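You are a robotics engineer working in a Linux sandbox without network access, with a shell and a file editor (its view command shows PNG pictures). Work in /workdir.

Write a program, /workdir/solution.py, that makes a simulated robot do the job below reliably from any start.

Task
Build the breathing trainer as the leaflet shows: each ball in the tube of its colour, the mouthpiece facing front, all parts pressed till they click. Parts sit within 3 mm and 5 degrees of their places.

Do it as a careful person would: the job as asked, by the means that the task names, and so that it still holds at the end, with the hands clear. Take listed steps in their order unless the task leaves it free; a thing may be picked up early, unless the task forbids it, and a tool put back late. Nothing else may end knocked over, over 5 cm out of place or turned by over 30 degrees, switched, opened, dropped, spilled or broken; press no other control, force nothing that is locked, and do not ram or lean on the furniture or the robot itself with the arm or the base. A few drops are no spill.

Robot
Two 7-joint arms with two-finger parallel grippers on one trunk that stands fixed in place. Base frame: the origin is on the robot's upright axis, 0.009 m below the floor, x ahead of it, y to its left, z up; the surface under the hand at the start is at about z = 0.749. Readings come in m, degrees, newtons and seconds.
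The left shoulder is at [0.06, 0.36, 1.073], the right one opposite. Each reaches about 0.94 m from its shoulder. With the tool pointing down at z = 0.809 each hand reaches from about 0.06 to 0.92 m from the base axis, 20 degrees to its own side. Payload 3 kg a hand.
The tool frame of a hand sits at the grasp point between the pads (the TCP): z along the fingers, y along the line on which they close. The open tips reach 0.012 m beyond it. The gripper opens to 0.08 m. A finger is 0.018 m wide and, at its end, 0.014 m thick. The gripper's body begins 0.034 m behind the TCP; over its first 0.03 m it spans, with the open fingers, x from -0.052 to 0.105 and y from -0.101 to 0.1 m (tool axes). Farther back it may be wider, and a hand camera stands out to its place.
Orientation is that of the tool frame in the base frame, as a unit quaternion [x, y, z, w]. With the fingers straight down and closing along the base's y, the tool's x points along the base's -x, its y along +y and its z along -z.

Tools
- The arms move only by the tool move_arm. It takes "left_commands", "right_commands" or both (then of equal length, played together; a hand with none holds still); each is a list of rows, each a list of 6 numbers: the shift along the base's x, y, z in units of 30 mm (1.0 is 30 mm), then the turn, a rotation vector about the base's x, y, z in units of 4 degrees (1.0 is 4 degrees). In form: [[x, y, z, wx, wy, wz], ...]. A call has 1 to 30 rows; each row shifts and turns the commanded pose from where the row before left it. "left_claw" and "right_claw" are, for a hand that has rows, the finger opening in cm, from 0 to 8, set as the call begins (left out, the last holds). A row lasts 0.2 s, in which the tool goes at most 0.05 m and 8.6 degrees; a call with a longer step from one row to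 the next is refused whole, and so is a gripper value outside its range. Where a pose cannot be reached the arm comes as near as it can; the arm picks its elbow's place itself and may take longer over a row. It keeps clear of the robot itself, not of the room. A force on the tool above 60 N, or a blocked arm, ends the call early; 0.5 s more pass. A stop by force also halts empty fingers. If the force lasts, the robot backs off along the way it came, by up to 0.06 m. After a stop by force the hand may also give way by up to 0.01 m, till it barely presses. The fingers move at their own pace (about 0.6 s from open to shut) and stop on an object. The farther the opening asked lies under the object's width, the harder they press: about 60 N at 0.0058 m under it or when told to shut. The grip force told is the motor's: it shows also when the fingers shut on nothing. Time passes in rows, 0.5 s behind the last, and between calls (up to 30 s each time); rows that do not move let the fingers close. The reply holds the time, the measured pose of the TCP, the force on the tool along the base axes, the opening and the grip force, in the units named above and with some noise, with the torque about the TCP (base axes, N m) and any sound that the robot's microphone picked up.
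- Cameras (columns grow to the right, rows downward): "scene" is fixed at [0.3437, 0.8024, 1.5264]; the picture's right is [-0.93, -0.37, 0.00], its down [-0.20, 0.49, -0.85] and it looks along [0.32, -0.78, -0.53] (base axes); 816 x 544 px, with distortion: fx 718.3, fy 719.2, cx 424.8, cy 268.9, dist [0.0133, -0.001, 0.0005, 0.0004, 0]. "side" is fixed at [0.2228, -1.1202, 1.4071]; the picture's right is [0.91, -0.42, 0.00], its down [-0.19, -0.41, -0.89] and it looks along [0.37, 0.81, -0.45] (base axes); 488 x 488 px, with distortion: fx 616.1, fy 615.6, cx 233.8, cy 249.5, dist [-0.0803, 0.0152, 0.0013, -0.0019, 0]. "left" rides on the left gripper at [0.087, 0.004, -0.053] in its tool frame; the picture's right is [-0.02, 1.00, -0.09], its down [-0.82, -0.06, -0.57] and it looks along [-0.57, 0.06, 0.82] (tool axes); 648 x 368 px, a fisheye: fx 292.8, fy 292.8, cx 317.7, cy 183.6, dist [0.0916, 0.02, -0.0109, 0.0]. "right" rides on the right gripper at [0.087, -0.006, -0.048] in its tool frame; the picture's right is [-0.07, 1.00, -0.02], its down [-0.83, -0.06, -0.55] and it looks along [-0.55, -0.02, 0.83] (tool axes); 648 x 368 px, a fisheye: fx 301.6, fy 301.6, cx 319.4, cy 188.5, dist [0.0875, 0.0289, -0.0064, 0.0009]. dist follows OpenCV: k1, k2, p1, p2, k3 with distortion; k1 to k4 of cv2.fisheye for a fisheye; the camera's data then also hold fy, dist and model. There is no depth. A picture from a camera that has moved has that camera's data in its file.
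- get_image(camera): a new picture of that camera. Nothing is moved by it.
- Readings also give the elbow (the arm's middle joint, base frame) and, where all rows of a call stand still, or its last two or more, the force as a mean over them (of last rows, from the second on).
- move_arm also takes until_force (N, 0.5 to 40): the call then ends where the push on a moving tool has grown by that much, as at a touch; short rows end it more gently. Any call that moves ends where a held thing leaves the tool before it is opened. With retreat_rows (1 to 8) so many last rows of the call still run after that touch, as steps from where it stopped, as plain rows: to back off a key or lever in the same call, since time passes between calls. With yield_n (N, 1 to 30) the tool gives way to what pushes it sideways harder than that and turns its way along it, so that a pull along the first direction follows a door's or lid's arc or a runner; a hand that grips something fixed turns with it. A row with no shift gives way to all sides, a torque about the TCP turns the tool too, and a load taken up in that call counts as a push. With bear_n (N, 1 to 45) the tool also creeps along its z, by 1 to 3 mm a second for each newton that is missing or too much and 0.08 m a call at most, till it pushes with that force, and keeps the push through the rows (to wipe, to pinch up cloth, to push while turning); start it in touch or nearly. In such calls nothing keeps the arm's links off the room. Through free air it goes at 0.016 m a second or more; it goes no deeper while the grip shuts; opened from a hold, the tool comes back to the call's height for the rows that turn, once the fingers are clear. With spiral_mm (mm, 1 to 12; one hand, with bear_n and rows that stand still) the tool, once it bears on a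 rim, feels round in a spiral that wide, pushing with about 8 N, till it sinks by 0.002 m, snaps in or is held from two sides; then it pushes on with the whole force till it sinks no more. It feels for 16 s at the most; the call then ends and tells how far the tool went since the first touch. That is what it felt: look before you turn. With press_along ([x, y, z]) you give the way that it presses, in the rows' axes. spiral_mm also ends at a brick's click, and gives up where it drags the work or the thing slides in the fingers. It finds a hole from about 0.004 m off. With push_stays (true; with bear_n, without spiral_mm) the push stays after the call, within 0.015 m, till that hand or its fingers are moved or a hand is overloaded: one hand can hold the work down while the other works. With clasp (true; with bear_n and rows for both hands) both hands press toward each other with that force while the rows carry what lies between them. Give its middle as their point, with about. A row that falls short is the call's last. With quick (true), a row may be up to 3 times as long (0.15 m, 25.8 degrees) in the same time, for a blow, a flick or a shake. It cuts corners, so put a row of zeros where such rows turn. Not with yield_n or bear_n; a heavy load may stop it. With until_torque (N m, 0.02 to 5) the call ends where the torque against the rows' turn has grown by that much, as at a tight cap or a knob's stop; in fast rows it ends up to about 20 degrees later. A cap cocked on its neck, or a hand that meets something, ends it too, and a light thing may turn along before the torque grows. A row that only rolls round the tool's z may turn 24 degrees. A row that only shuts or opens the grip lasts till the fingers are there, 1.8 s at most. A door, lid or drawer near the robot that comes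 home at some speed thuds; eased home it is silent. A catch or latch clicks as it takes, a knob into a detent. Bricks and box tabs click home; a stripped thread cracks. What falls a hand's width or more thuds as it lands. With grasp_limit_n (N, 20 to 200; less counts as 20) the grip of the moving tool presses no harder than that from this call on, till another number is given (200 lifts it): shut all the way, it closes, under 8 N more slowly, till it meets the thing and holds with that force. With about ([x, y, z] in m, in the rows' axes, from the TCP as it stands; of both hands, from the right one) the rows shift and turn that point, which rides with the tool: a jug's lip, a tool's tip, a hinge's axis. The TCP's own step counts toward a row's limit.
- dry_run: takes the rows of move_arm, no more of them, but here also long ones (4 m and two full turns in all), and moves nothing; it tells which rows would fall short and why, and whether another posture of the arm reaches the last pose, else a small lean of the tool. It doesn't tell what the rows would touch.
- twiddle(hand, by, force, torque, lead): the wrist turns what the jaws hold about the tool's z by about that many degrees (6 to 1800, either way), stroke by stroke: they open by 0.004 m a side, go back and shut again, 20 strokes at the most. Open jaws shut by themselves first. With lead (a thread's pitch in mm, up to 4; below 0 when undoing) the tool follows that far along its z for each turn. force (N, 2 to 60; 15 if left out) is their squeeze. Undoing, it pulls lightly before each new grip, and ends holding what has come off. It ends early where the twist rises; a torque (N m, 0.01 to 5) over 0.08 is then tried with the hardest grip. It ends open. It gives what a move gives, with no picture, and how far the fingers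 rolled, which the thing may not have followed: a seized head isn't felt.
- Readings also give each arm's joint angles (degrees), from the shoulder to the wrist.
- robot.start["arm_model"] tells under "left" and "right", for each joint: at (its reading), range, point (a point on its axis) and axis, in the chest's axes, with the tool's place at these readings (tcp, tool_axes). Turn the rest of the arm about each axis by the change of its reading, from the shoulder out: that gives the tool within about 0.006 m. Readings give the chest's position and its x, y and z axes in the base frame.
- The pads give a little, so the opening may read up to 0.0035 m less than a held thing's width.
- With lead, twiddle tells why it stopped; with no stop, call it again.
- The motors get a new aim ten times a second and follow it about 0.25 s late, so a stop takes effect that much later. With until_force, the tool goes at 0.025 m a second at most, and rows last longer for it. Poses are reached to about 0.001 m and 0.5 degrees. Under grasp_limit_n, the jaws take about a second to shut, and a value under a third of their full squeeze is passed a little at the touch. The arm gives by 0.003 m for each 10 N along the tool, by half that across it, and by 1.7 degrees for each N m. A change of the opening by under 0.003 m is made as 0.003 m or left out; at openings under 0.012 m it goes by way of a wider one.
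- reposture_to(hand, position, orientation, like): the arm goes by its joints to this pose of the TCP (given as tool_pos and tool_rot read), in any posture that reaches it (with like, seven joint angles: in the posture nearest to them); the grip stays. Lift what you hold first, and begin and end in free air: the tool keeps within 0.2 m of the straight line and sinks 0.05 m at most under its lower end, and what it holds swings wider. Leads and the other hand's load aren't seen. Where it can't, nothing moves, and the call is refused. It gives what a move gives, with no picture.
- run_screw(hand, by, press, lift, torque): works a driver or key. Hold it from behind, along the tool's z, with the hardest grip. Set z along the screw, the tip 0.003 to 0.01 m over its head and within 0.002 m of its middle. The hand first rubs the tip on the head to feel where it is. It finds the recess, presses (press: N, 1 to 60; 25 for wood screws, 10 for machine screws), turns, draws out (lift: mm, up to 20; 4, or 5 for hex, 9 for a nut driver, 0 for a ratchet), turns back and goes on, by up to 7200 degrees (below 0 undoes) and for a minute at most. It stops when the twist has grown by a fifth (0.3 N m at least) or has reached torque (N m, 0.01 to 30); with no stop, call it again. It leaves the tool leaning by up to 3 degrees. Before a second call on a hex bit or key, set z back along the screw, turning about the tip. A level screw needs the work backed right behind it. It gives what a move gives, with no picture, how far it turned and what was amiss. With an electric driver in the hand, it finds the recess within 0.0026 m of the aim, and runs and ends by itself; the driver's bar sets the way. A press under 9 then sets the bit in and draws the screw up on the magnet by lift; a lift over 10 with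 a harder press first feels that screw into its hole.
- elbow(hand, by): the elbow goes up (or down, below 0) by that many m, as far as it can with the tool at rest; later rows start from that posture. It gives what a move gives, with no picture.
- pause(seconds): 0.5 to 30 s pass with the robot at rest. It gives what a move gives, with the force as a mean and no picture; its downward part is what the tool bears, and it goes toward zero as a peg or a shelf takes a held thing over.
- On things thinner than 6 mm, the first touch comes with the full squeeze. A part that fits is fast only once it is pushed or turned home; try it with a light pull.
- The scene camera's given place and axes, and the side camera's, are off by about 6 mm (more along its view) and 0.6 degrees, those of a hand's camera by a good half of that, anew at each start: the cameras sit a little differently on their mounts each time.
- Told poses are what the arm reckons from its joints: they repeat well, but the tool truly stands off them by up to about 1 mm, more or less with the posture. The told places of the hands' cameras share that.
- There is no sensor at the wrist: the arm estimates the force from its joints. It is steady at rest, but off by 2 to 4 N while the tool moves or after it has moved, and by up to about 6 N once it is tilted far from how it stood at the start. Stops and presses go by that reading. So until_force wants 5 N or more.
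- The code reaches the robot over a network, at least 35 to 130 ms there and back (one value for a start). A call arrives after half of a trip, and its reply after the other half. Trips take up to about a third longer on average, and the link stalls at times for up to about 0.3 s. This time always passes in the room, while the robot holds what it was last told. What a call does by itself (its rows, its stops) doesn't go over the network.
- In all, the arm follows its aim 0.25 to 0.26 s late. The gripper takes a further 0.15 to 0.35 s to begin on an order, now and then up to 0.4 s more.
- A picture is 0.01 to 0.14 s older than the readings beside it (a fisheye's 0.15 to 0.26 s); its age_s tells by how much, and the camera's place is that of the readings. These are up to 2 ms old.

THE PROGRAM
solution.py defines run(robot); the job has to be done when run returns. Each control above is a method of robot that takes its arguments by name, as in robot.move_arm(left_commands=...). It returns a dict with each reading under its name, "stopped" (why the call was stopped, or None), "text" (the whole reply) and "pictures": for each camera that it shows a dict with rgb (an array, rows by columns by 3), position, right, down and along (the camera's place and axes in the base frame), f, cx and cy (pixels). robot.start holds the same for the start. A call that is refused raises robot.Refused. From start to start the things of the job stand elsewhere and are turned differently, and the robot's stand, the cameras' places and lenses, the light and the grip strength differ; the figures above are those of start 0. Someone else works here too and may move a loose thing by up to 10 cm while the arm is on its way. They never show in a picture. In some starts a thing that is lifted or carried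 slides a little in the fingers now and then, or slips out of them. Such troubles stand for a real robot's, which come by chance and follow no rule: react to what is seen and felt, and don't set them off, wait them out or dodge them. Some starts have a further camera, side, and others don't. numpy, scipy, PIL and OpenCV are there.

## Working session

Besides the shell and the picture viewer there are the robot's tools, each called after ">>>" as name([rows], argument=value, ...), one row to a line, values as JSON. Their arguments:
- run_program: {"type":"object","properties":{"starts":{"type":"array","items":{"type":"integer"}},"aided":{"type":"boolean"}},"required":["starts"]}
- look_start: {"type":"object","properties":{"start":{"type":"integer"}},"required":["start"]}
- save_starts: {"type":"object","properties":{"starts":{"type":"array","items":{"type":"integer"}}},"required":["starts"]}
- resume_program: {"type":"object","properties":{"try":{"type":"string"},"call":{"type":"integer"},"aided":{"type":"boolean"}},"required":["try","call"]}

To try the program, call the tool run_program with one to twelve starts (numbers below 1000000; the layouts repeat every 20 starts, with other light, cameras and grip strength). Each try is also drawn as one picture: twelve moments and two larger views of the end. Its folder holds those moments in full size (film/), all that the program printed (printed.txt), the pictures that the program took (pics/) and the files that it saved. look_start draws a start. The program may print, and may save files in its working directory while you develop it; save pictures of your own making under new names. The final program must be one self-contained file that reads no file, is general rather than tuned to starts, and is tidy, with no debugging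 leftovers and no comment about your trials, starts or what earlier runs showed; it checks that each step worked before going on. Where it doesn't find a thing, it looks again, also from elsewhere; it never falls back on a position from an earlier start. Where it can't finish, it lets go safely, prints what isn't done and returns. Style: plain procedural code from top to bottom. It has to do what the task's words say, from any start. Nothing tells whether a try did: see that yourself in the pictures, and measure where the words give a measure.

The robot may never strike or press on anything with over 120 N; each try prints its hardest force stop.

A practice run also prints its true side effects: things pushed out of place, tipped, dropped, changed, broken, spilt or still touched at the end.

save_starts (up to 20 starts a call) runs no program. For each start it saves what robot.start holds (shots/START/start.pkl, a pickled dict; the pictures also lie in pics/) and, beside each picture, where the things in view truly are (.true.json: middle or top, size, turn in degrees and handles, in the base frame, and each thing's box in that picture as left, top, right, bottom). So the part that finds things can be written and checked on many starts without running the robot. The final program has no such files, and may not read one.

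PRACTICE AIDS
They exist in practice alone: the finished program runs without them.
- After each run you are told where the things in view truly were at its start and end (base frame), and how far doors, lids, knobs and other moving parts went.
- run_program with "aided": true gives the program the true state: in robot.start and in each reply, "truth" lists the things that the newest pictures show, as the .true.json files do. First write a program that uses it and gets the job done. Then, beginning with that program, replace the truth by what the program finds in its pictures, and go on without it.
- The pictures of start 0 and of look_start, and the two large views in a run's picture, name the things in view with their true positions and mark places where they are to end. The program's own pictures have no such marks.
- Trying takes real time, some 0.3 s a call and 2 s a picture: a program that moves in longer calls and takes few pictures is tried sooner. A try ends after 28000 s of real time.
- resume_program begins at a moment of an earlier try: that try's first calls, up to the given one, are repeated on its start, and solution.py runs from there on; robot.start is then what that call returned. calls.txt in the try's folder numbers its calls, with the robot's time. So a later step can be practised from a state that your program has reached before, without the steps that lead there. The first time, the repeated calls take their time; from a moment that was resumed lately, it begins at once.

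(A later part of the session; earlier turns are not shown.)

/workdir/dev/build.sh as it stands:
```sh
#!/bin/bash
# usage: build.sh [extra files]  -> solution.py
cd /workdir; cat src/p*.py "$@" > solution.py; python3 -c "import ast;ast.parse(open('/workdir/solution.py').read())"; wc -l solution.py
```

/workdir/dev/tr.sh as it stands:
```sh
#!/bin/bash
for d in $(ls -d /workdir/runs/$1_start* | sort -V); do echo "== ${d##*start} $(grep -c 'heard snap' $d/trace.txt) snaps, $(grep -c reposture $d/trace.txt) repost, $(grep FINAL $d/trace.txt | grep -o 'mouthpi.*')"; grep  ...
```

>>> run_program(starts=[80,81,82,83,84,85,86,87,88,89], aided=true)

```text
start 80: the program ran to its end; ended at 1941 s after 1208 calls; force stops 0; side effects: none; picture: runs/055_start80/film.png
truly, at the start (base frame, m): trainer base middle [0.822, -0.112, 0.81], turned -15.0 degrees; red ball middle [0.84, -0.305, 0.77], turned 162.0 degrees; yellow ball middle [0.859, -0.341, 0.77], turned 35.0 degrees; green ball middle [0.878, -0.376, 0.77], turned -7.0 degrees; red banded tube middle [0.649, -0.004, 0.804], turned -111.0 degrees; yellow banded tube middle [0.853, 0.072, 0.764], turned 91.0 degrees; green banded tube middle [0.684, 0.056, 0.764], turned -23.0 degrees; trainer top middle [0.613, -0.362, 0.759], turned -80.0 degrees; breath filter middle [0.637, -0.202, 0.774], turned 93.0 degrees; mouthpiece middle [0.738, -0.351, 0.763], turned -95.0 degrees; white dust cap middle [0.641, 0.257, 0.758], turned -70.0 degrees; ball holder middle [0.859, -0.341, 0.755], turned -62.0 degrees; blue dust cap middle [0.712, 0.224, 0.758], turned -44.0 degrees; grooved post middle [0.793, 0.274, 0.833], turned -82.0 degrees; grooved post middle [0.784, 0.34, 0.833],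 turned -82.0 degrees; burn gel box middle [0.614, -0.625, 0.764], turned -89.0 degrees
truly, at the end (base frame, m): trainer base middle [0.721, 0.003, 0.81], turned -105.0 degrees; red ball middle [0.747, 0.043, 0.771], turned 128.0 degrees; yellow ball middle [0.736, -0.001, 0.771], turned 2.0 degrees; green ball middle [0.724, -0.044, 0.771], turned 96.0 degrees; red banded tube middle [0.747, 0.043, 0.815], turned 156.0 degrees; yellow banded tube middle [0.735, -0.001, 0.815], turned -65.0 degrees; green banded tube middle [0.724, -0.044, 0.815], turned 43.0 degrees; trainer top middle [0.746, -0.003, 0.871], turned -105.0 degrees; breath filter middle [0.685, 0.012, 0.8], turned -11.0 degrees; mouthpiece middle [0.676, 0.015, 0.837], turned -105.0 degrees; burn gel box middle [0.614, -0.625, 0.764], turned -89.0 degrees; top sign middle [0.681, 0.572, 0.771], turned -88.0 degrees; eye pad box middle [0.696, 0.707, 0.778], turned -98.0 degrees; cold pack box middle [0.771, -0.614, 0.778], turned -40.0 degrees; eye pad box middle [0.674, 0.788, 0.778], turned -82.0 degrees; brown carton left bottom flap middle [0.701, -0.749, 0.757], turned to 0.0 degrees (shut 90.0, open 0.0)
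truly, parts that move: brown carton left bottom flap turns from 90 (shut) to 0 (open) degrees: 0 at the start, 0 to 0 on the way, 0 at the end; brown carton front bottom flap turns from 90 (shut) to 0 (open) degrees: 0 at the start, 0 to 0 on the way, 0 at the end
Setback: the green tube is no longer where it was.
Setback: stopped in row 17 (right hand): the held thing left the tool.
The breathing trainer is built.

start 81: the program ran to its end; ended at 2136 s after 1270 calls; force stops 0; side effects: none; picture: runs/055_start81/film.png
truly, at the start (base frame, m): trainer base middle [0.593, 0.231, 0.809], turned 8.0 degrees; red ball middle [0.709, -0.132, 0.759], turned 155.0 degrees; yellow ball middle [0.793, 0.019, 0.769], turned -90.0 degrees; green ball middle [0.779, -0.021, 0.771], turned 127.0 degrees; red banded tube middle [0.715, 0.218, 0.803], turned -64.0 degrees; yellow banded tube middle [0.808, 0.267, 0.763], turned -142.0 degrees; green banded tube middle [0.787, 0.169, 0.803], turned -50.0 degrees; trainer top middle [0.704, 0.018, 0.757], turned 102.0 degrees; breath filter middle [0.774, -0.288, 0.773], turned 166.0 degrees; mouthpiece middle [0.73, -0.227, 0.761], turned 4.0 degrees; white dust cap middle [0.538, 0.393, 0.756], turned -75.0 degrees; blue dust cap middle [0.651, 0.427, 0.756], turned -109.0 degrees; grooved post middle [0.66, 0.53, 0.84], turned -92.0 degrees; cold pack box middle [0.836, -0.373, 0.801], turned 47.0 degrees; ball holder middle [0.793, -0.024, 0.754], turned -90.0 degrees; blue eye cup middle [0.594, 0.54, 0.768], turned -41.0 degrees
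truly, at the end (base frame, m): trainer base middle [0.69, 0.099, 0.809], turned -90.0 degrees; red ball middle [0.705, 0.145, 0.77], turned 154.0 degrees; yellow ball middle [0.705, 0.1, 0.77], turned 170.0 degrees; green ball middle [0.706, 0.054, 0.77], turned -53.0 degrees; red banded tube middle [0.705, 0.145, 0.814], turned -142.0 degrees; yellow banded tube middle [0.705, 0.099, 0.814], turned -11.0 degrees; green banded tube middle [0.705, 0.053, 0.814], turned 160.0 degrees; trainer top middle [0.715, 0.099, 0.871], turned -90.0 degrees; breath filter middle [0.652, 0.099, 0.799], turned -158.0 degrees; mouthpiece middle [0.643, 0.099, 0.837], turned -90.0 degrees; grooved post middle [0.663, 0.603, 0.84], turned -92.0 degrees; grooved post middle [0.66, 0.53, 0.84], turned -92.0 degrees; blue eye cup middle [0.594, 0.54, 0.768], turned -41.0 degrees; picture plate middle [0.71, 0.564, 0.789], turned -92.0 degrees; small mirror middle [0.758, 0.562, 0.797], turned -92.0 degrees; slotted block middle [0.708, 0.564, 0.761], turned -92.0 degrees
truly, parts that move: brown carton left bottom flap turns from 90 (shut) to 0 (open) degrees: 0 at the start, 0 to 0 on the way, 0 at the end; brown carton front bottom flap turns from 90 (shut) to 0 (open) degrees: 0 at the start, 0 to 0 on the way, 0 at the end
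Setback: stopped in row 9 (right hand): the held thing left the tool.
Setback: the fingers did not get the filter.
The breathing trainer is built.

start 82: the program ran to its end; ended at 1640 s after 1046 calls; force stops 0; side effects: none; picture: runs/055_start82/film.png
truly, at the start (base frame, m): 
truly, at the end (base frame, m): 
The breathing trainer is built.

start 83: the program ran to its end; ended at 1190 s after 804 calls; force stops 0; side effects: none; picture: runs/055_start83/film.png
truly, at the start (base frame, m): trainer base middle [0.821, -0.06, 0.799], turned -10.0 degrees; red ball middle [0.729, -0.257, 0.751], turned 142.0 degrees; yellow ball middle [0.804, -0.199, 0.761], turned 41.0 degrees; green ball middle [0.831, -0.231, 0.761], turned -140.0 degrees; red banded tube middle [0.607, 0.243, 0.755], turned -4.0 degrees; yellow banded tube middle [0.8, 0.086, 0.794], turned -108.0 degrees; green banded tube middle [0.624, 0.094, 0.755], turned 62.0 degrees; trainer top middle [0.608, -0.095, 0.75], turned 117.0 degrees; breath filter middle [0.648, -0.224, 0.765], turned 18.0 degrees; mouthpiece middle [0.826, -0.391, 0.767], turned -47.0 degrees; white dust cap middle [0.574, 0.352, 0.748], turned -69.0 degrees; blue dust cap middle [0.691, 0.375, 0.748], turned -70.0 degrees; grooved post middle [0.745, 0.463, 0.825], turned -124.0 degrees; blue eye cup middle [0.574, 0.44, 0.76], turned -146.0 degrees; white eye cup middle [0.624, 0.485, 0.76], turned -88.0 degrees; grooved post middle [0.783, 0.519, 0.825], turned -124.0 degrees
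truly, at the end (base frame, m): trainer base middle [0.752, -0.07, 0.799], turned -60.0 degrees; red ball middle [0.743, -0.024, 0.761], turned 101.0 degrees; yellow ball middle [0.765, -0.063, 0.761], turned 52.0 degrees; green ball middle [0.785, -0.101, 0.761], turned -2.0 degrees; red banded tube middle [0.742, -0.024, 0.805], turned 131.0 degrees; yellow banded tube middle [0.764, -0.063, 0.805], turned -88.0 degrees; green banded tube middle [0.786, -0.101, 0.805], turned 110.0 degrees; trainer top middle [0.773, -0.057, 0.86], turned -60.0 degrees; breath filter middle [0.72, -0.088, 0.79], turned 160.0 degrees; mouthpiece middle [0.712, -0.093, 0.826], turned -59.0 degrees; top sign middle [0.611, 0.643, 0.763], turned -86.0 degrees; white eye cup middle [0.624, 0.485, 0.76], turned -88.0 degrees; grooved post middle [0.745, 0.463, 0.825], turned -124.0 degrees; grooved post middle [0.783, 0.519, 0.825], turned -124.0 degrees; burn gel box middle [0.601, -0.459, 0.756], turned -56.0 degrees; cold pack box middle [0.71, -0.553, 0.759], turned -85.0 degrees
truly, parts that move: brown carton left bottom flap turns from 90 (shut) to 0 (open) degrees: 0 at the start, 0 to 0 on the way, 0 at the end; brown carton left wall turns from 90 (shut) to 0 (open) degrees: 2 at the start, 2 to 2 on the way, 2 at the end; brown carton front bottom flap turns from 90 (shut) to 0 (open) degrees: 0 at the start, 0 to 0 on the way, 0 at the end; brown carton left top flap turns from 90 (shut) to 0 (open) degrees: 0 at the start, 0 to 0 on the way, 0 at the end
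The breathing trainer is built.

start 84: the program ran to its end; ended at 1541 s after 1032 calls; force stops 0; side effects: none; picture: runs/055_start84/film.png
truly, at the start (base frame, m): trainer base middle [0.768, -0.063, 0.811], turned -2.0 degrees; red ball middle [0.777, -0.279, 0.77], turned 6.0 degrees; yellow ball middle [0.763, -0.321, 0.77], turned -135.0 degrees; green ball middle [0.749, -0.363, 0.77], turned -42.0 degrees; red banded tube middle [0.622, -0.007, 0.806], turned -77.0 degrees; yellow banded tube middle [0.806, 0.081, 0.765], turned -98.0 degrees; green banded tube middle [0.846, 0.184, 0.806], turned -129.0 degrees; trainer top middle [0.644, 0.127, 0.759], turned 62.0 degrees; breath filter middle [0.572, -0.231, 0.775], turned 164.0 degrees; mouthpiece middle [0.582, -0.289, 0.777], turned -66.0 degrees; grooved post middle [0.784, 0.379, 0.842], turned -120.0 degrees; white dust cap middle [0.616, 0.324, 0.757], turned -69.0 degrees; blue dust cap middle [0.694, 0.362, 0.757], turned -154.0 degrees; ball holder middle [0.763, -0.321, 0.755], turned -108.0 degrees; picture plate middle [0.845, 0.387, 0.791], turned -120.0 degrees; small mirror middle [0.887, 0.362, 0.799], turned -120.0 degrees
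truly, at the end (base frame, m): trainer base middle [0.716, -0.076, 0.811], turned -88.0 degrees; red ball middle [0.731, -0.029, 0.771], turned 46.0 degrees; yellow ball middle [0.731, -0.075, 0.771], turned -154.0 degrees; green ball middle [0.732, -0.122, 0.771], turned -132.0 degrees; red banded tube middle [0.73, -0.029, 0.817], turned -54.0 degrees; yellow banded tube middle [0.731, -0.075, 0.817], turned 17.0 degrees; green banded tube middle [0.732, -0.121, 0.817], turned 60.0 degrees; trainer top middle [0.742, -0.075, 0.874], turned -89.0 degrees; breath filter middle [0.677, -0.077, 0.801], turned -165.0 degrees; mouthpiece middle [0.668, -0.077, 0.839], turned -88.0 degrees; burn gel box middle [0.561, -0.546, 0.764], turned -43.0 degrees; top sign middle [0.668, 0.614, 0.77], turned -103.0 degrees; brown carton left bottom flap middle [0.641, -0.665, 0.757], turned to 0.0 degrees (shut 90.0, open 0.0); brown carton front bottom flap middle [0.617, -0.69, 0.751], turned to 0.0 degrees (shut 90.0, open 0.0); cold pack box middle [0.676, -0.497, 0.767], turned -96.0 degrees; blue eye cup middle [0.67, 0.468, 0.768], turned -120.0 degrees
truly, parts that move: brown carton left bottom flap turns from 90 (shut) to 0 (open) degrees: 0 at the start, 0 to 0 on the way, 0 at the end; brown carton front bottom flap turns from 90 (shut) to 0 (open) degrees: 0 at the start, 0 to 0 on the way, 0 at the end; brown carton left wall turns from 90 (shut) to 0 (open) degrees: 2 at the start, 2 to 2 on the way, 2 at the end; brown carton back bottom flap turns from 90 (shut) to 0 (open) degrees: 0 at the start, 0 to 0 on the way, 0 at the end
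Setback: the green tube does not go into its seat.
Setback: the filter is no longer where it was.
The breathing trainer is built.

start 85: the program ran to its end; ended at 1588 s after 1026 calls; force stops 0; side effects: none; picture: runs/055_start85/film.png
truly, at the start (base frame, m): trainer base middle [0.765, 0.047, 0.794], turned -86.0 degrees; red ball middle [0.794, -0.173, 0.756], turned -3.0 degrees; yellow ball middle [0.806, -0.215, 0.756], turned -153.0 degrees; green ball middle [0.782, -0.13, 0.756], turned 98.0 degrees; red banded tube middle [0.644, -0.126, 0.751], turned -73.0 degrees; yellow banded tube middle [0.769, 0.193, 0.751], turned 33.0 degrees; green banded tube middle [0.586, 0.051, 0.751], turned 116.0 degrees; trainer top middle [0.579, 0.238, 0.746], turned 30.0 degrees; breath filter middle [0.871, 0.059, 0.761], turned 51.0 degrees; mouthpiece middle [0.657, -0.24, 0.762], turned 5.0 degrees; white dust cap middle [0.515, 0.322, 0.745], turned -116.0 degrees; burn gel box middle [0.709, -0.43, 0.752], turned -100.0 degrees; ball holder middle [0.794, -0.173, 0.743], turned -74.0 degrees; blue eye cup middle [0.523, 0.439, 0.757], turned -43.0 degrees; grooved post middle [0.726, 0.448, 0.826], turned -93.0 degrees; blue dust cap middle [0.627, 0.457, 0.745], turned -79.0 degrees
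truly, at the end (base frame, m): trainer base middle [0.691, -0.051, 0.794], turned -90.0 degrees; red ball middle [0.704, -0.009, 0.757], turned -38.0 degrees; yellow ball middle [0.704, -0.052, 0.757], turned -85.0 degrees; green ball middle [0.704, -0.095, 0.757], turned 47.0 degrees; red banded tube middle [0.705, -0.009, 0.799], turned 80.0 degrees; yellow banded tube middle [0.705, -0.051, 0.799], turned -20.0 degrees; green banded tube middle [0.705, -0.094, 0.799], turned 89.0 degrees; trainer top middle [0.715, -0.051, 0.852], turned -90.0 degrees; breath filter middle [0.655, -0.052, 0.784], turned 71.0 degrees; mouthpiece middle [0.647, -0.052, 0.82], turned -88.0 degrees; grooved post middle [0.73, 0.519, 0.826], turned -93.0 degrees; top sign middle [0.494, 0.659, 0.761], turned -33.0 degrees; white eye cup middle [0.575, 0.512, 0.757], turned -91.0 degrees; grooved post middle [0.726, 0.448, 0.826], turned -93.0 degrees; blue eye cup middle [0.523, 0.439, 0.757], turned -43.0 degrees; blue dust cap middle [0.627, 0.457, 0.745], turned -79.0 degrees
truly, parts that move: brown carton front bottom flap turns from 90 (shut) to 0 (open) degrees: 0 at the start, 0 to 0 on the way, 0 at the end; brown carton left bottom flap turns from 90 (shut) to 0 (open) degrees: 0 at the start, 0 to 0 on the way, 0 at the end; brown carton back bottom flap turns from 90 (shut) to 0 (open) degrees: 0 at the start, 0 to 0 on the way, 0 at the end
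Setback: the top is no longer where it was.
Setback: stopped in row 11 (left hand): the held thing left the tool.
Setback: stopped in row 17 (left hand): the held thing left the tool.
The breathing trainer is built.

start 86: the program ran to its end; ended at 1738 s after 1112 calls; force stops 0; side effects: none; picture: runs/055_start86/film.png
truly, at the start (base frame, m): trainer base middle [0.806, -0.146, 0.804], turned 12.0 degrees; red ball middle [0.723, -0.327, 0.768], turned 93.0 degrees; yellow ball middle [0.75, -0.305, 0.768], turned -7.0 degrees; green ball middle [0.732, -0.377, 0.765], turned -83.0 degrees; red banded tube middle [0.687, 0.063, 0.76], turned -29.0 degrees; yellow banded tube middle [0.659, -0.094, 0.799], turned -77.0 degrees; green banded tube middle [0.829, -0.026, 0.799], turned -85.0 degrees; trainer top middle [0.588, -0.168, 0.755], turned 18.0 degrees; breath filter middle [0.66, 0.009, 0.77], turned -109.0 degrees; mouthpiece middle [0.592, -0.326, 0.759], turned -84.0 degrees; white dust cap middle [0.571, 0.252, 0.753], turned -97.0 degrees; grooved post middle [0.778, 0.262, 0.83], turned -133.0 degrees; blue eye cup middle [0.558, 0.343, 0.764], turned -126.0 degrees; blue dust cap middle [0.632, 0.316, 0.753], turned -135.0 degrees; ball holder middle [0.744, -0.332, 0.751], turned -105.0 degrees; grooved post middle [0.824, 0.312, 0.83], turned -133.0 degrees
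truly, at the end (base frame, m): trainer base middle [0.687, 0.03, 0.804], turned -90.0 degrees; red ball middle [0.701, 0.075, 0.766], turned 3.0 degrees; yellow ball middle [0.702, 0.031, 0.766], turned 33.0 degrees; green ball middle [0.701, -0.013, 0.766], turned -3.0 degrees; red banded tube middle [0.702, 0.074, 0.809], turned -180.0 degrees; yellow banded tube middle [0.702, 0.03, 0.809], turned -134.0 degrees; green banded tube middle [0.701, -0.014, 0.809], turned -13.0 degrees; trainer top middle [0.712, 0.03, 0.864], turned -90.0 degrees; breath filter middle [0.65, 0.031, 0.795], turned -19.0 degrees; mouthpiece middle [0.642, 0.031, 0.831], turned -91.0 degrees; burn gel box middle [0.544, -0.573, 0.762], turned -69.0 degrees; top sign middle [0.611, 0.514, 0.767], turned -81.0 degrees; eye pad box middle [0.638, 0.699, 0.776], turned -98.0 degrees; cold pack box middle [0.693, -0.551, 0.764], turned 126.0 degrees; eye pad box middle [0.616, 0.779, 0.776], turned -82.0 degrees; brown carton left bottom flap middle [0.64, -0.784, 0.754], turned to 0.0 degrees (shut 90.0, open 0.0)
truly, parts that move: brown carton left bottom flap turns from 90 (shut) to 0 (open) degrees: 0 at the start, 0 to 0 on the way, 0 at the end; brown carton front bottom flap turns from 90 (shut) to 0 (open) degrees: 0 at the start, 0 to 0 on the way, 0 at the end
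Setback: stopped in row 7 (left hand): the held thing left the tool.
Setback: the yellow tube does not go into its seat.
The breathing trainer is built.

start 87: the program ran to its end; ended at 1720 s after 1024 calls; force stops 0; side effects: none; picture: runs/055_start87/film.png
truly, at the start (base frame, m): trainer base middle [0.77, -0.185, 0.793], turned 87.0 degrees; red ball middle [0.671, -0.387, 0.748], turned -81.0 degrees; yellow ball middle [0.833, -0.421, 0.759], turned -110.0 degrees; green ball middle [0.843, -0.38, 0.759], turned -98.0 degrees; red banded tube middle [0.64, -0.118, 0.752], turned 164.0 degrees; yellow banded tube middle [0.72, 0.031, 0.752], turned 112.0 degrees; green banded tube middle [0.796, 0.005, 0.789], turned -100.0 degrees; trainer top middle [0.866, 0.001, 0.747], turned -94.0 degrees; breath filter middle [0.56, -0.263, 0.761], turned 3.0 degrees; mouthpiece middle [0.593, -0.425, 0.751], turned 153.0 degrees; burn gel box middle [0.555, -0.615, 0.754], turned -147.0 degrees; cold pack box middle [0.677, -0.641, 0.755], turned -101.0 degrees; ball holder middle [0.833, -0.421, 0.745], turned -104.0 degrees; foil blanket box middle [0.796, -0.648, 0.763], turned -114.0 degrees
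truly, at the end (base frame, m): trainer base middle [0.69, -0.017, 0.793], turned -90.0 degrees; red ball middle [0.704, 0.024, 0.758], turned 179.0 degrees; yellow ball middle [0.704, -0.017, 0.758], turned -10.0 degrees; green ball middle [0.703, -0.058, 0.758], turned 52.0 degrees; red banded tube middle [0.704, 0.024, 0.798], turned -110.0 degrees; yellow banded tube middle [0.704, -0.017, 0.798], turned -11.0 degrees; green banded tube middle [0.704, -0.058, 0.798], turned 9.0 degrees; trainer top middle [0.713, -0.017, 0.85], turned -90.0 degrees; breath filter middle [0.656, -0.017, 0.784], turned 63.0 degrees; mouthpiece middle [0.648, -0.018, 0.819], turned -89.0 degrees; burn gel box middle [0.555, -0.615, 0.754], turned -147.0 degrees; cold pack box middle [0.677, -0.641, 0.755], turned -101.0 degrees; eye pad box middle [0.753, 0.624, 0.772], turned -105.0 degrees; top sign middle [0.699, 0.481, 0.762], turned -95.0 degrees; eye pad box middle [0.74, 0.707, 0.772], turned -89.0 degrees; brown carton left bottom flap middle [0.58, -0.77, 0.747], turned to 0.0 degrees (shut 90.0, open 0.0)
truly, parts that move: brown carton left bottom flap turns from 90 (shut) to 0 (open) degrees: 0 at the start, 0 to 0 on the way, 0 at the end; brown carton front bottom flap turns from 90 (shut) to 0 (open) degrees: 0 at the start, 0 to 0 on the way, 0 at the end; brown carton left wall turns from 90 (shut) to 0 (open) degrees: 2 at the start, 2 to 2 on the way, 2 at the end
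Setback: the fingers met something on their way to the red tube.
Setback: the fingers met something on their way to the red tube.
Setback: the mouthpiece is no longer where it was.
The breathing trainer is built.

start 88: the program ran to its end; ended at 1292 s after 859 calls; force stops 1, the hardest at 69 N; side effects: none; picture: runs/055_start88/film.png
truly, at the start (base frame, m): trainer base middle [0.673, -0.286, 0.787], turned 89.0 degrees; red ball middle [0.761, -0.41, 0.752], turned -109.0 degrees; yellow ball middle [0.792, -0.316, 0.754], turned -118.0 degrees; green ball middle [0.775, -0.37, 0.752], turned -109.0 degrees; red banded tube middle [0.666, -0.185, 0.782], turned -101.0 degrees; yellow banded tube middle [0.562, -0.198, 0.746], turned -102.0 degrees; green banded tube middle [0.864, 0.024, 0.782], turned -116.0 degrees; trainer top middle [0.8, -0.142, 0.741], turned 24.0 degrees; breath filter middle [0.558, -0.378, 0.755], turned 165.0 degrees; mouthpiece middle [0.642, -0.584, 0.745], turned -82.0 degrees; white dust cap middle [0.637, 0.113, 0.741], turned -104.0 degrees; blue dust cap middle [0.744, 0.105, 0.741], turned -83.0 degrees; blue eye cup middle [0.739, 0.207, 0.754], turned -122.0 degrees; grooved post middle [0.874, 0.211, 0.819], turned -141.0 degrees; ball holder middle [0.775, -0.37, 0.738], turned -109.0 degrees; white eye cup middle [0.812, 0.284, 0.754], turned -100.0 degrees
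truly, at the end (base frame, m): trainer base middle [0.692, -0.043, 0.787], turned -104.0 degrees; red ball middle [0.714, -0.007, 0.752], turned -13.0 degrees; yellow ball middle [0.704, -0.047, 0.752], turned -21.0 degrees; green ball middle [0.694, -0.086, 0.752], turned -113.0 degrees; red banded tube middle [0.714, -0.007, 0.792], turned 147.0 degrees; yellow banded tube middle [0.704, -0.046, 0.792], turned 16.0 degrees; green banded tube middle [0.695, -0.086, 0.792], turned -39.0 degrees; trainer top middle [0.714, -0.049, 0.842], turned -104.0 degrees; breath filter middle [0.659, -0.035, 0.778], turned -119.0 degrees; mouthpiece middle [0.651, -0.033, 0.812], turned -103.0 degrees; cold pack box middle [0.635, -0.676, 0.75], turned -159.0 degrees; burn gel box middle [0.515, -0.731, 0.749], turned -64.0 degrees; eye pad box middle [0.787, 0.647, 0.763], turned -93.0 degrees; eye pad box middle [0.793, 0.563, 0.763], turned -109.0 degrees; foil blanket box middle [0.748, -0.715, 0.746], turned -142.0 degrees; top sign middle [0.748, 0.461, 0.755], turned -97.0 degrees
truly, parts that move: brown carton left bottom flap turns from 90 (shut) to 0 (open) degrees: 0 at the start, 0 to 0 on the way, 0 at the end; brown carton left wall turns from 90 (shut) to 0 (open) degrees: 2 at the start, 2 to 2 on the way, 2 at the end
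The breathing trainer is built.

start 89: the program ran to its end; ended at 1321 s after 858 calls; force stops 0; side effects: none; picture: runs/055_start89/film.png
truly, at the start (base frame, m): trainer base middle [0.748, -0.188, 0.802], turned -103.0 degrees; red ball middle [0.746, -0.434, 0.77], turned 10.0 degrees; yellow ball middle [0.778, -0.346, 0.767], turned 98.0 degrees; green ball middle [0.767, -0.388, 0.767], turned -105.0 degrees; red banded tube middle [0.616, -0.102, 0.761], turned 13.0 degrees; yellow banded tube middle [0.741, 0.125, 0.761], turned 32.0 degrees; green banded tube middle [0.726, -0.078, 0.797], turned -110.0 degrees; trainer top middle [0.829, -0.017, 0.756], turned -87.0 degrees; breath filter middle [0.642, -0.456, 0.77], turned -177.0 degrees; mouthpiece middle [0.547, -0.498, 0.772], turned 153.0 degrees; white dust cap middle [0.694, 0.187, 0.755], turned -143.0 degrees; grooved post middle [0.847, 0.285, 0.831], turned -142.0 degrees; blue dust cap middle [0.693, 0.274, 0.755], turned -117.0 degrees; blue eye cup middle [0.631, 0.311, 0.767], turned -149.0 degrees; white eye cup middle [0.72, 0.349, 0.767], turned -64.0 degrees; grooved post middle [0.899, 0.325, 0.831], turned -142.0 degrees
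truly, at the end (base frame, m): trainer base middle [0.702, -0.013, 0.802], turned -92.0 degrees; red ball middle [0.716, 0.027, 0.767], turned 49.0 degrees; yellow ball middle [0.715, -0.014, 0.767], turned -162.0 degrees; green ball middle [0.714, -0.055, 0.767], turned -156.0 degrees; red banded tube middle [0.716, 0.027, 0.807], turned 118.0 degrees; yellow banded tube middle [0.715, -0.014, 0.807], turned -52.0 degrees; green banded tube middle [0.714, -0.054, 0.807], turned -142.0 degrees; trainer top middle [0.725, -0.014, 0.857], turned -92.0 degrees; breath filter middle [0.668, -0.012, 0.793], turned -119.0 degrees; mouthpiece middle [0.66, -0.012, 0.827], turned -90.0 degrees; burn gel box middle [0.61, -0.676, 0.763], turned -44.0 degrees; cold pack box middle [0.708, -0.585, 0.767], turned -87.0 degrees; eye pad box middle [0.724, 0.666, 0.778], turned -101.0 degrees; eye pad box middle [0.706, 0.748, 0.778], turned -85.0 degrees; top sign middle [0.752, 0.493, 0.772], turned -96.0 degrees; brown carton left bottom flap middle [0.572, -0.827, 0.756], turned to 0.0 degrees (shut 90.0, open 0.0)
truly, parts that move: brown carton left bottom flap turns from 90 (shut) to 0 (open) degrees: 0 at the start, 0 to 0 on the way, 0 at the end; brown carton left wall turns from 90 (shut) to 0 (open) degrees: 2 at the start, 2 to 2 on the way, 2 at the end; brown carton front bottom flap turns from 90 (shut) to 0 (open) degrees: 0 at the start, 0 to 0 on the way, 0 at the end; brown carton left top flap turns from 90 (shut) to 0 (open) degrees: 0 at the start, 0 to 0 on the way, 0 at the end
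The breathing trainer is built.
```

```bash
cd /workdir && dev/tr.sh 055; grep -B6 -A3 "passed its" runs/055_start88/trace.txt | cut -c1-170
```

```text
== 80 6 snaps, 1 repost, mouthpi(-0.1 0.1 -0.1) tilt 0/0 yaw -105/-105
 424 !! EXC in pick Setback('the green tube is no longer where it was') ['pick']
 777 plan_route -> mouthpiece NONE 
 777 plan_route -> mouthpiece NONE 
 823 plan_route -> mouthpiece NONE 
 823 plan_route -> mouthpiece NONE 
 866 plan_route -> mouthpiece NONE 
 866 plan_route -> mouthpiece NONE 
 909 plan_route -> mouthpiece NONE 
 909 slide_trainer !! 10
 952 plan_route -> mouthpiece NONE 
 967 stopped row 17 (right hand): the held thing left the tool; (729.4 -316.2 806.1)
 967 !! EXC in hand_over Setback('stopped in row 17 (right hand): the held thing left the tool') ['hand_over', 'travel', 'follow', 'move_through']
1010 plan_route -> mouthpiece NONE 
== 81 6 snaps, 2 repost, mouthpi(-0.1 -0.0 -0.5) tilt 0/1 yaw -90/-90
 560 plan_route -> yellow ball NONE 
 570 plan_route -> yellow ball NONE 
 619 plan_route -> yellow ball NONE 
 629 plan_route -> yellow ball NONE 
 629 slide_trainer !! 2
 904 stopped row 9 (right hand): the held thing left the tool; (796.4 -154.5 828.7)
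 904 !! EXC in line_up Setback('stopped in row 9 (right hand): the held thing left the tool') ['line_up', 'travel', 'follow', 'move_through']
 997 !! EXC in hand_over Setback('the fingers did not get the filter') ['hand_over', 'grip']
1149 plan_route -> mouthpiece NONE 
== 82 6 snaps, 4 repost, mouthpi(-0.1 -0.4 -0.3) tilt 0/0 yaw -92/-92 age7
 462 dry right hand would fall short: row 19 (row 19: the arm is stretched; short by 0.023 m and 1.0 degrees; another posture of the arm reaches the l
 858 plan_route -> mouthpiece NONE 
== 83 6 snaps, 1 repost, mouthpi(0.4 0.1 0.1) tilt 0/0 yaw -60/-59
== 84 6 snaps, 2 repost, mouthpi(0.0 -0.7 0.3) tilt 0/0 yaw -88/-88
 486 dry left hand would fall short: row 3 (row 3: the arm is stretched; short by 0.012 m and 0.0 degrees; another posture of the arm reaches the last
 527 !! EXC in insert Setback('the green tube does not go into its seat') ['insert']
 842 !! EXC in pick Setback('the filter is no longer where it was') ['pick']
== 85 6 snaps, 1 repost, mouthpi(-0.2 1.0 0.1) tilt 0/0 yaw -90/-88
 613 !! EXC in pick Setback('the top is no longer where it was') ['pick']
 669 stopped row 11 (left hand): the held thing left the tool; (665.6 218.0 778.4)
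 669 !! EXC in line_up Setback('stopped in row 11 (left hand): the held thing left the tool') ['line_up', 'travel', 'follow', 'move_through']
 727 stopped row 17 (left hand): the held thing left the tool; (803.5 215.6 773.9)
 727 !! EXC in line_up Setback('stopped in row 17 (left hand): the held thing left the tool') ['line_up', 'travel', 'follow', 'move_through']
 814 plan_route -> filter NONE 
 824 plan_route -> filter NONE 
 824 slide_trainer !! 19
== 86 6 snaps, 0 repost, mouthpi(-0.5 -1.0 -0.5) tilt 0/0 yaw -90/-91
 330 stopped row 7 (left hand): the held thing left the tool; (704.4 -75.7 883.6)
 330 !! EXC in line_up Setback('stopped in row 7 (left hand): the held thing left the tool') ['line_up', 'travel', 'follow', 'move_through']
 527 !! EXC in insert Setback('the yellow tube does not go into its seat') ['insert']
 990 plan_route -> mouthpiece NONE 
== 87 6 snaps, 2 repost, mouthpi(-0.6 1.0 -0.9) tilt 0/0 yaw -90/-89
 373 !! EXC in pick Setback('the fingers met something on their way to the red tube') ['pick']
 413 !! EXC in pick Setback('the fingers met something on their way to the red tube') ['pick']
 723 plan_route -> top NONE 
 733 plan_route -> top NONE 
 862 plan_route -> mouthpiece NONE 
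 932 !! EXC in pick Setback('the mouthpiece is no longer where it was') ['pick']
== 88 6 snaps, 2 repost, mouthpi(0.3 0.2 -0.1) tilt 0/0 yaw -104/-103
 699 plan_route -> mouthpiece NONE 
 839 stopped row 1 (right hand): the force on the tool passed its limit at 69 N (t (662.9 -36.2 823.2)
== 89 6 snaps, 1 repost, mouthpi(0.1 0.5 -0.1) tilt 0/0 yaw -92/-90
 608 plan_route -> top NONE 
 618 plan_route -> top NONE 
 791   press -> limit 20 above lowest -2.4 f 4 
 805   press -> limit 37 above lowest 6.9 f 4 
 808  insert -> False 
 819  seen_in_seat -> mouthpiece 0.74 off(-0.1 -0.1 4.5) 1 askew 0.2 err(-1.0 0.0 -5.1) tilt 0/1 yaw -104/-103 
 824   stopped row 13 (right hand): the force on the tool changed by as much as was  (662.7 -36.6 826.1)
 839    heard snap [2, 4]
 839    stopped row 1 (right hand): the force on the tool passed its limit at 69 N (t (662.9 -36.2 823.2)
 839   press -> limit 53 above lowest 11.2 f 4 
 841  press_home -> True 
 852  seen_in_seat -> mouthpiece 0.79 off(-0.1 -0.3 -0.4) 1 askew 0.3 err(-1.0 -0.2 0.0) tilt 0/0 yaw -104/-103 
```

```bash
cd /workdir && dev/build.sh && python3 dev/lint.py; diff solution.py dev/final_051.py; cp solution.py dev/final_056.py; mkdir -p dev/src_056 && cp src/p*.py dev/src_056/; grep -n -E "open\(|pickle|truth|import " solution.py
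```

```text
2308 solution.py
unused: []
long lines []
1524,1526c1524
<     highest = 0.0115 if reach_to(job, middle_of(job, name)) > 0.85 else 0.0095
<     costs = grasps["cost"] + (slant / 15) ** 2 + 4 * (rise > 0.0095)
<     costs[(rise > highest) | (slant >= 40)] = np.inf
---
>     costs = np.where((rise < 0.0095) & (slant < 40), grasps["cost"] + (slant / 15) ** 2, np.inf)
6:from itertools import permutations, product
8:import cv2
9:import numpy as np
10:from scipy import ndimage
11:from scipy.spatial import ConvexHull, cKDTree
12:from scipy.spatial.transform import Rotation
```

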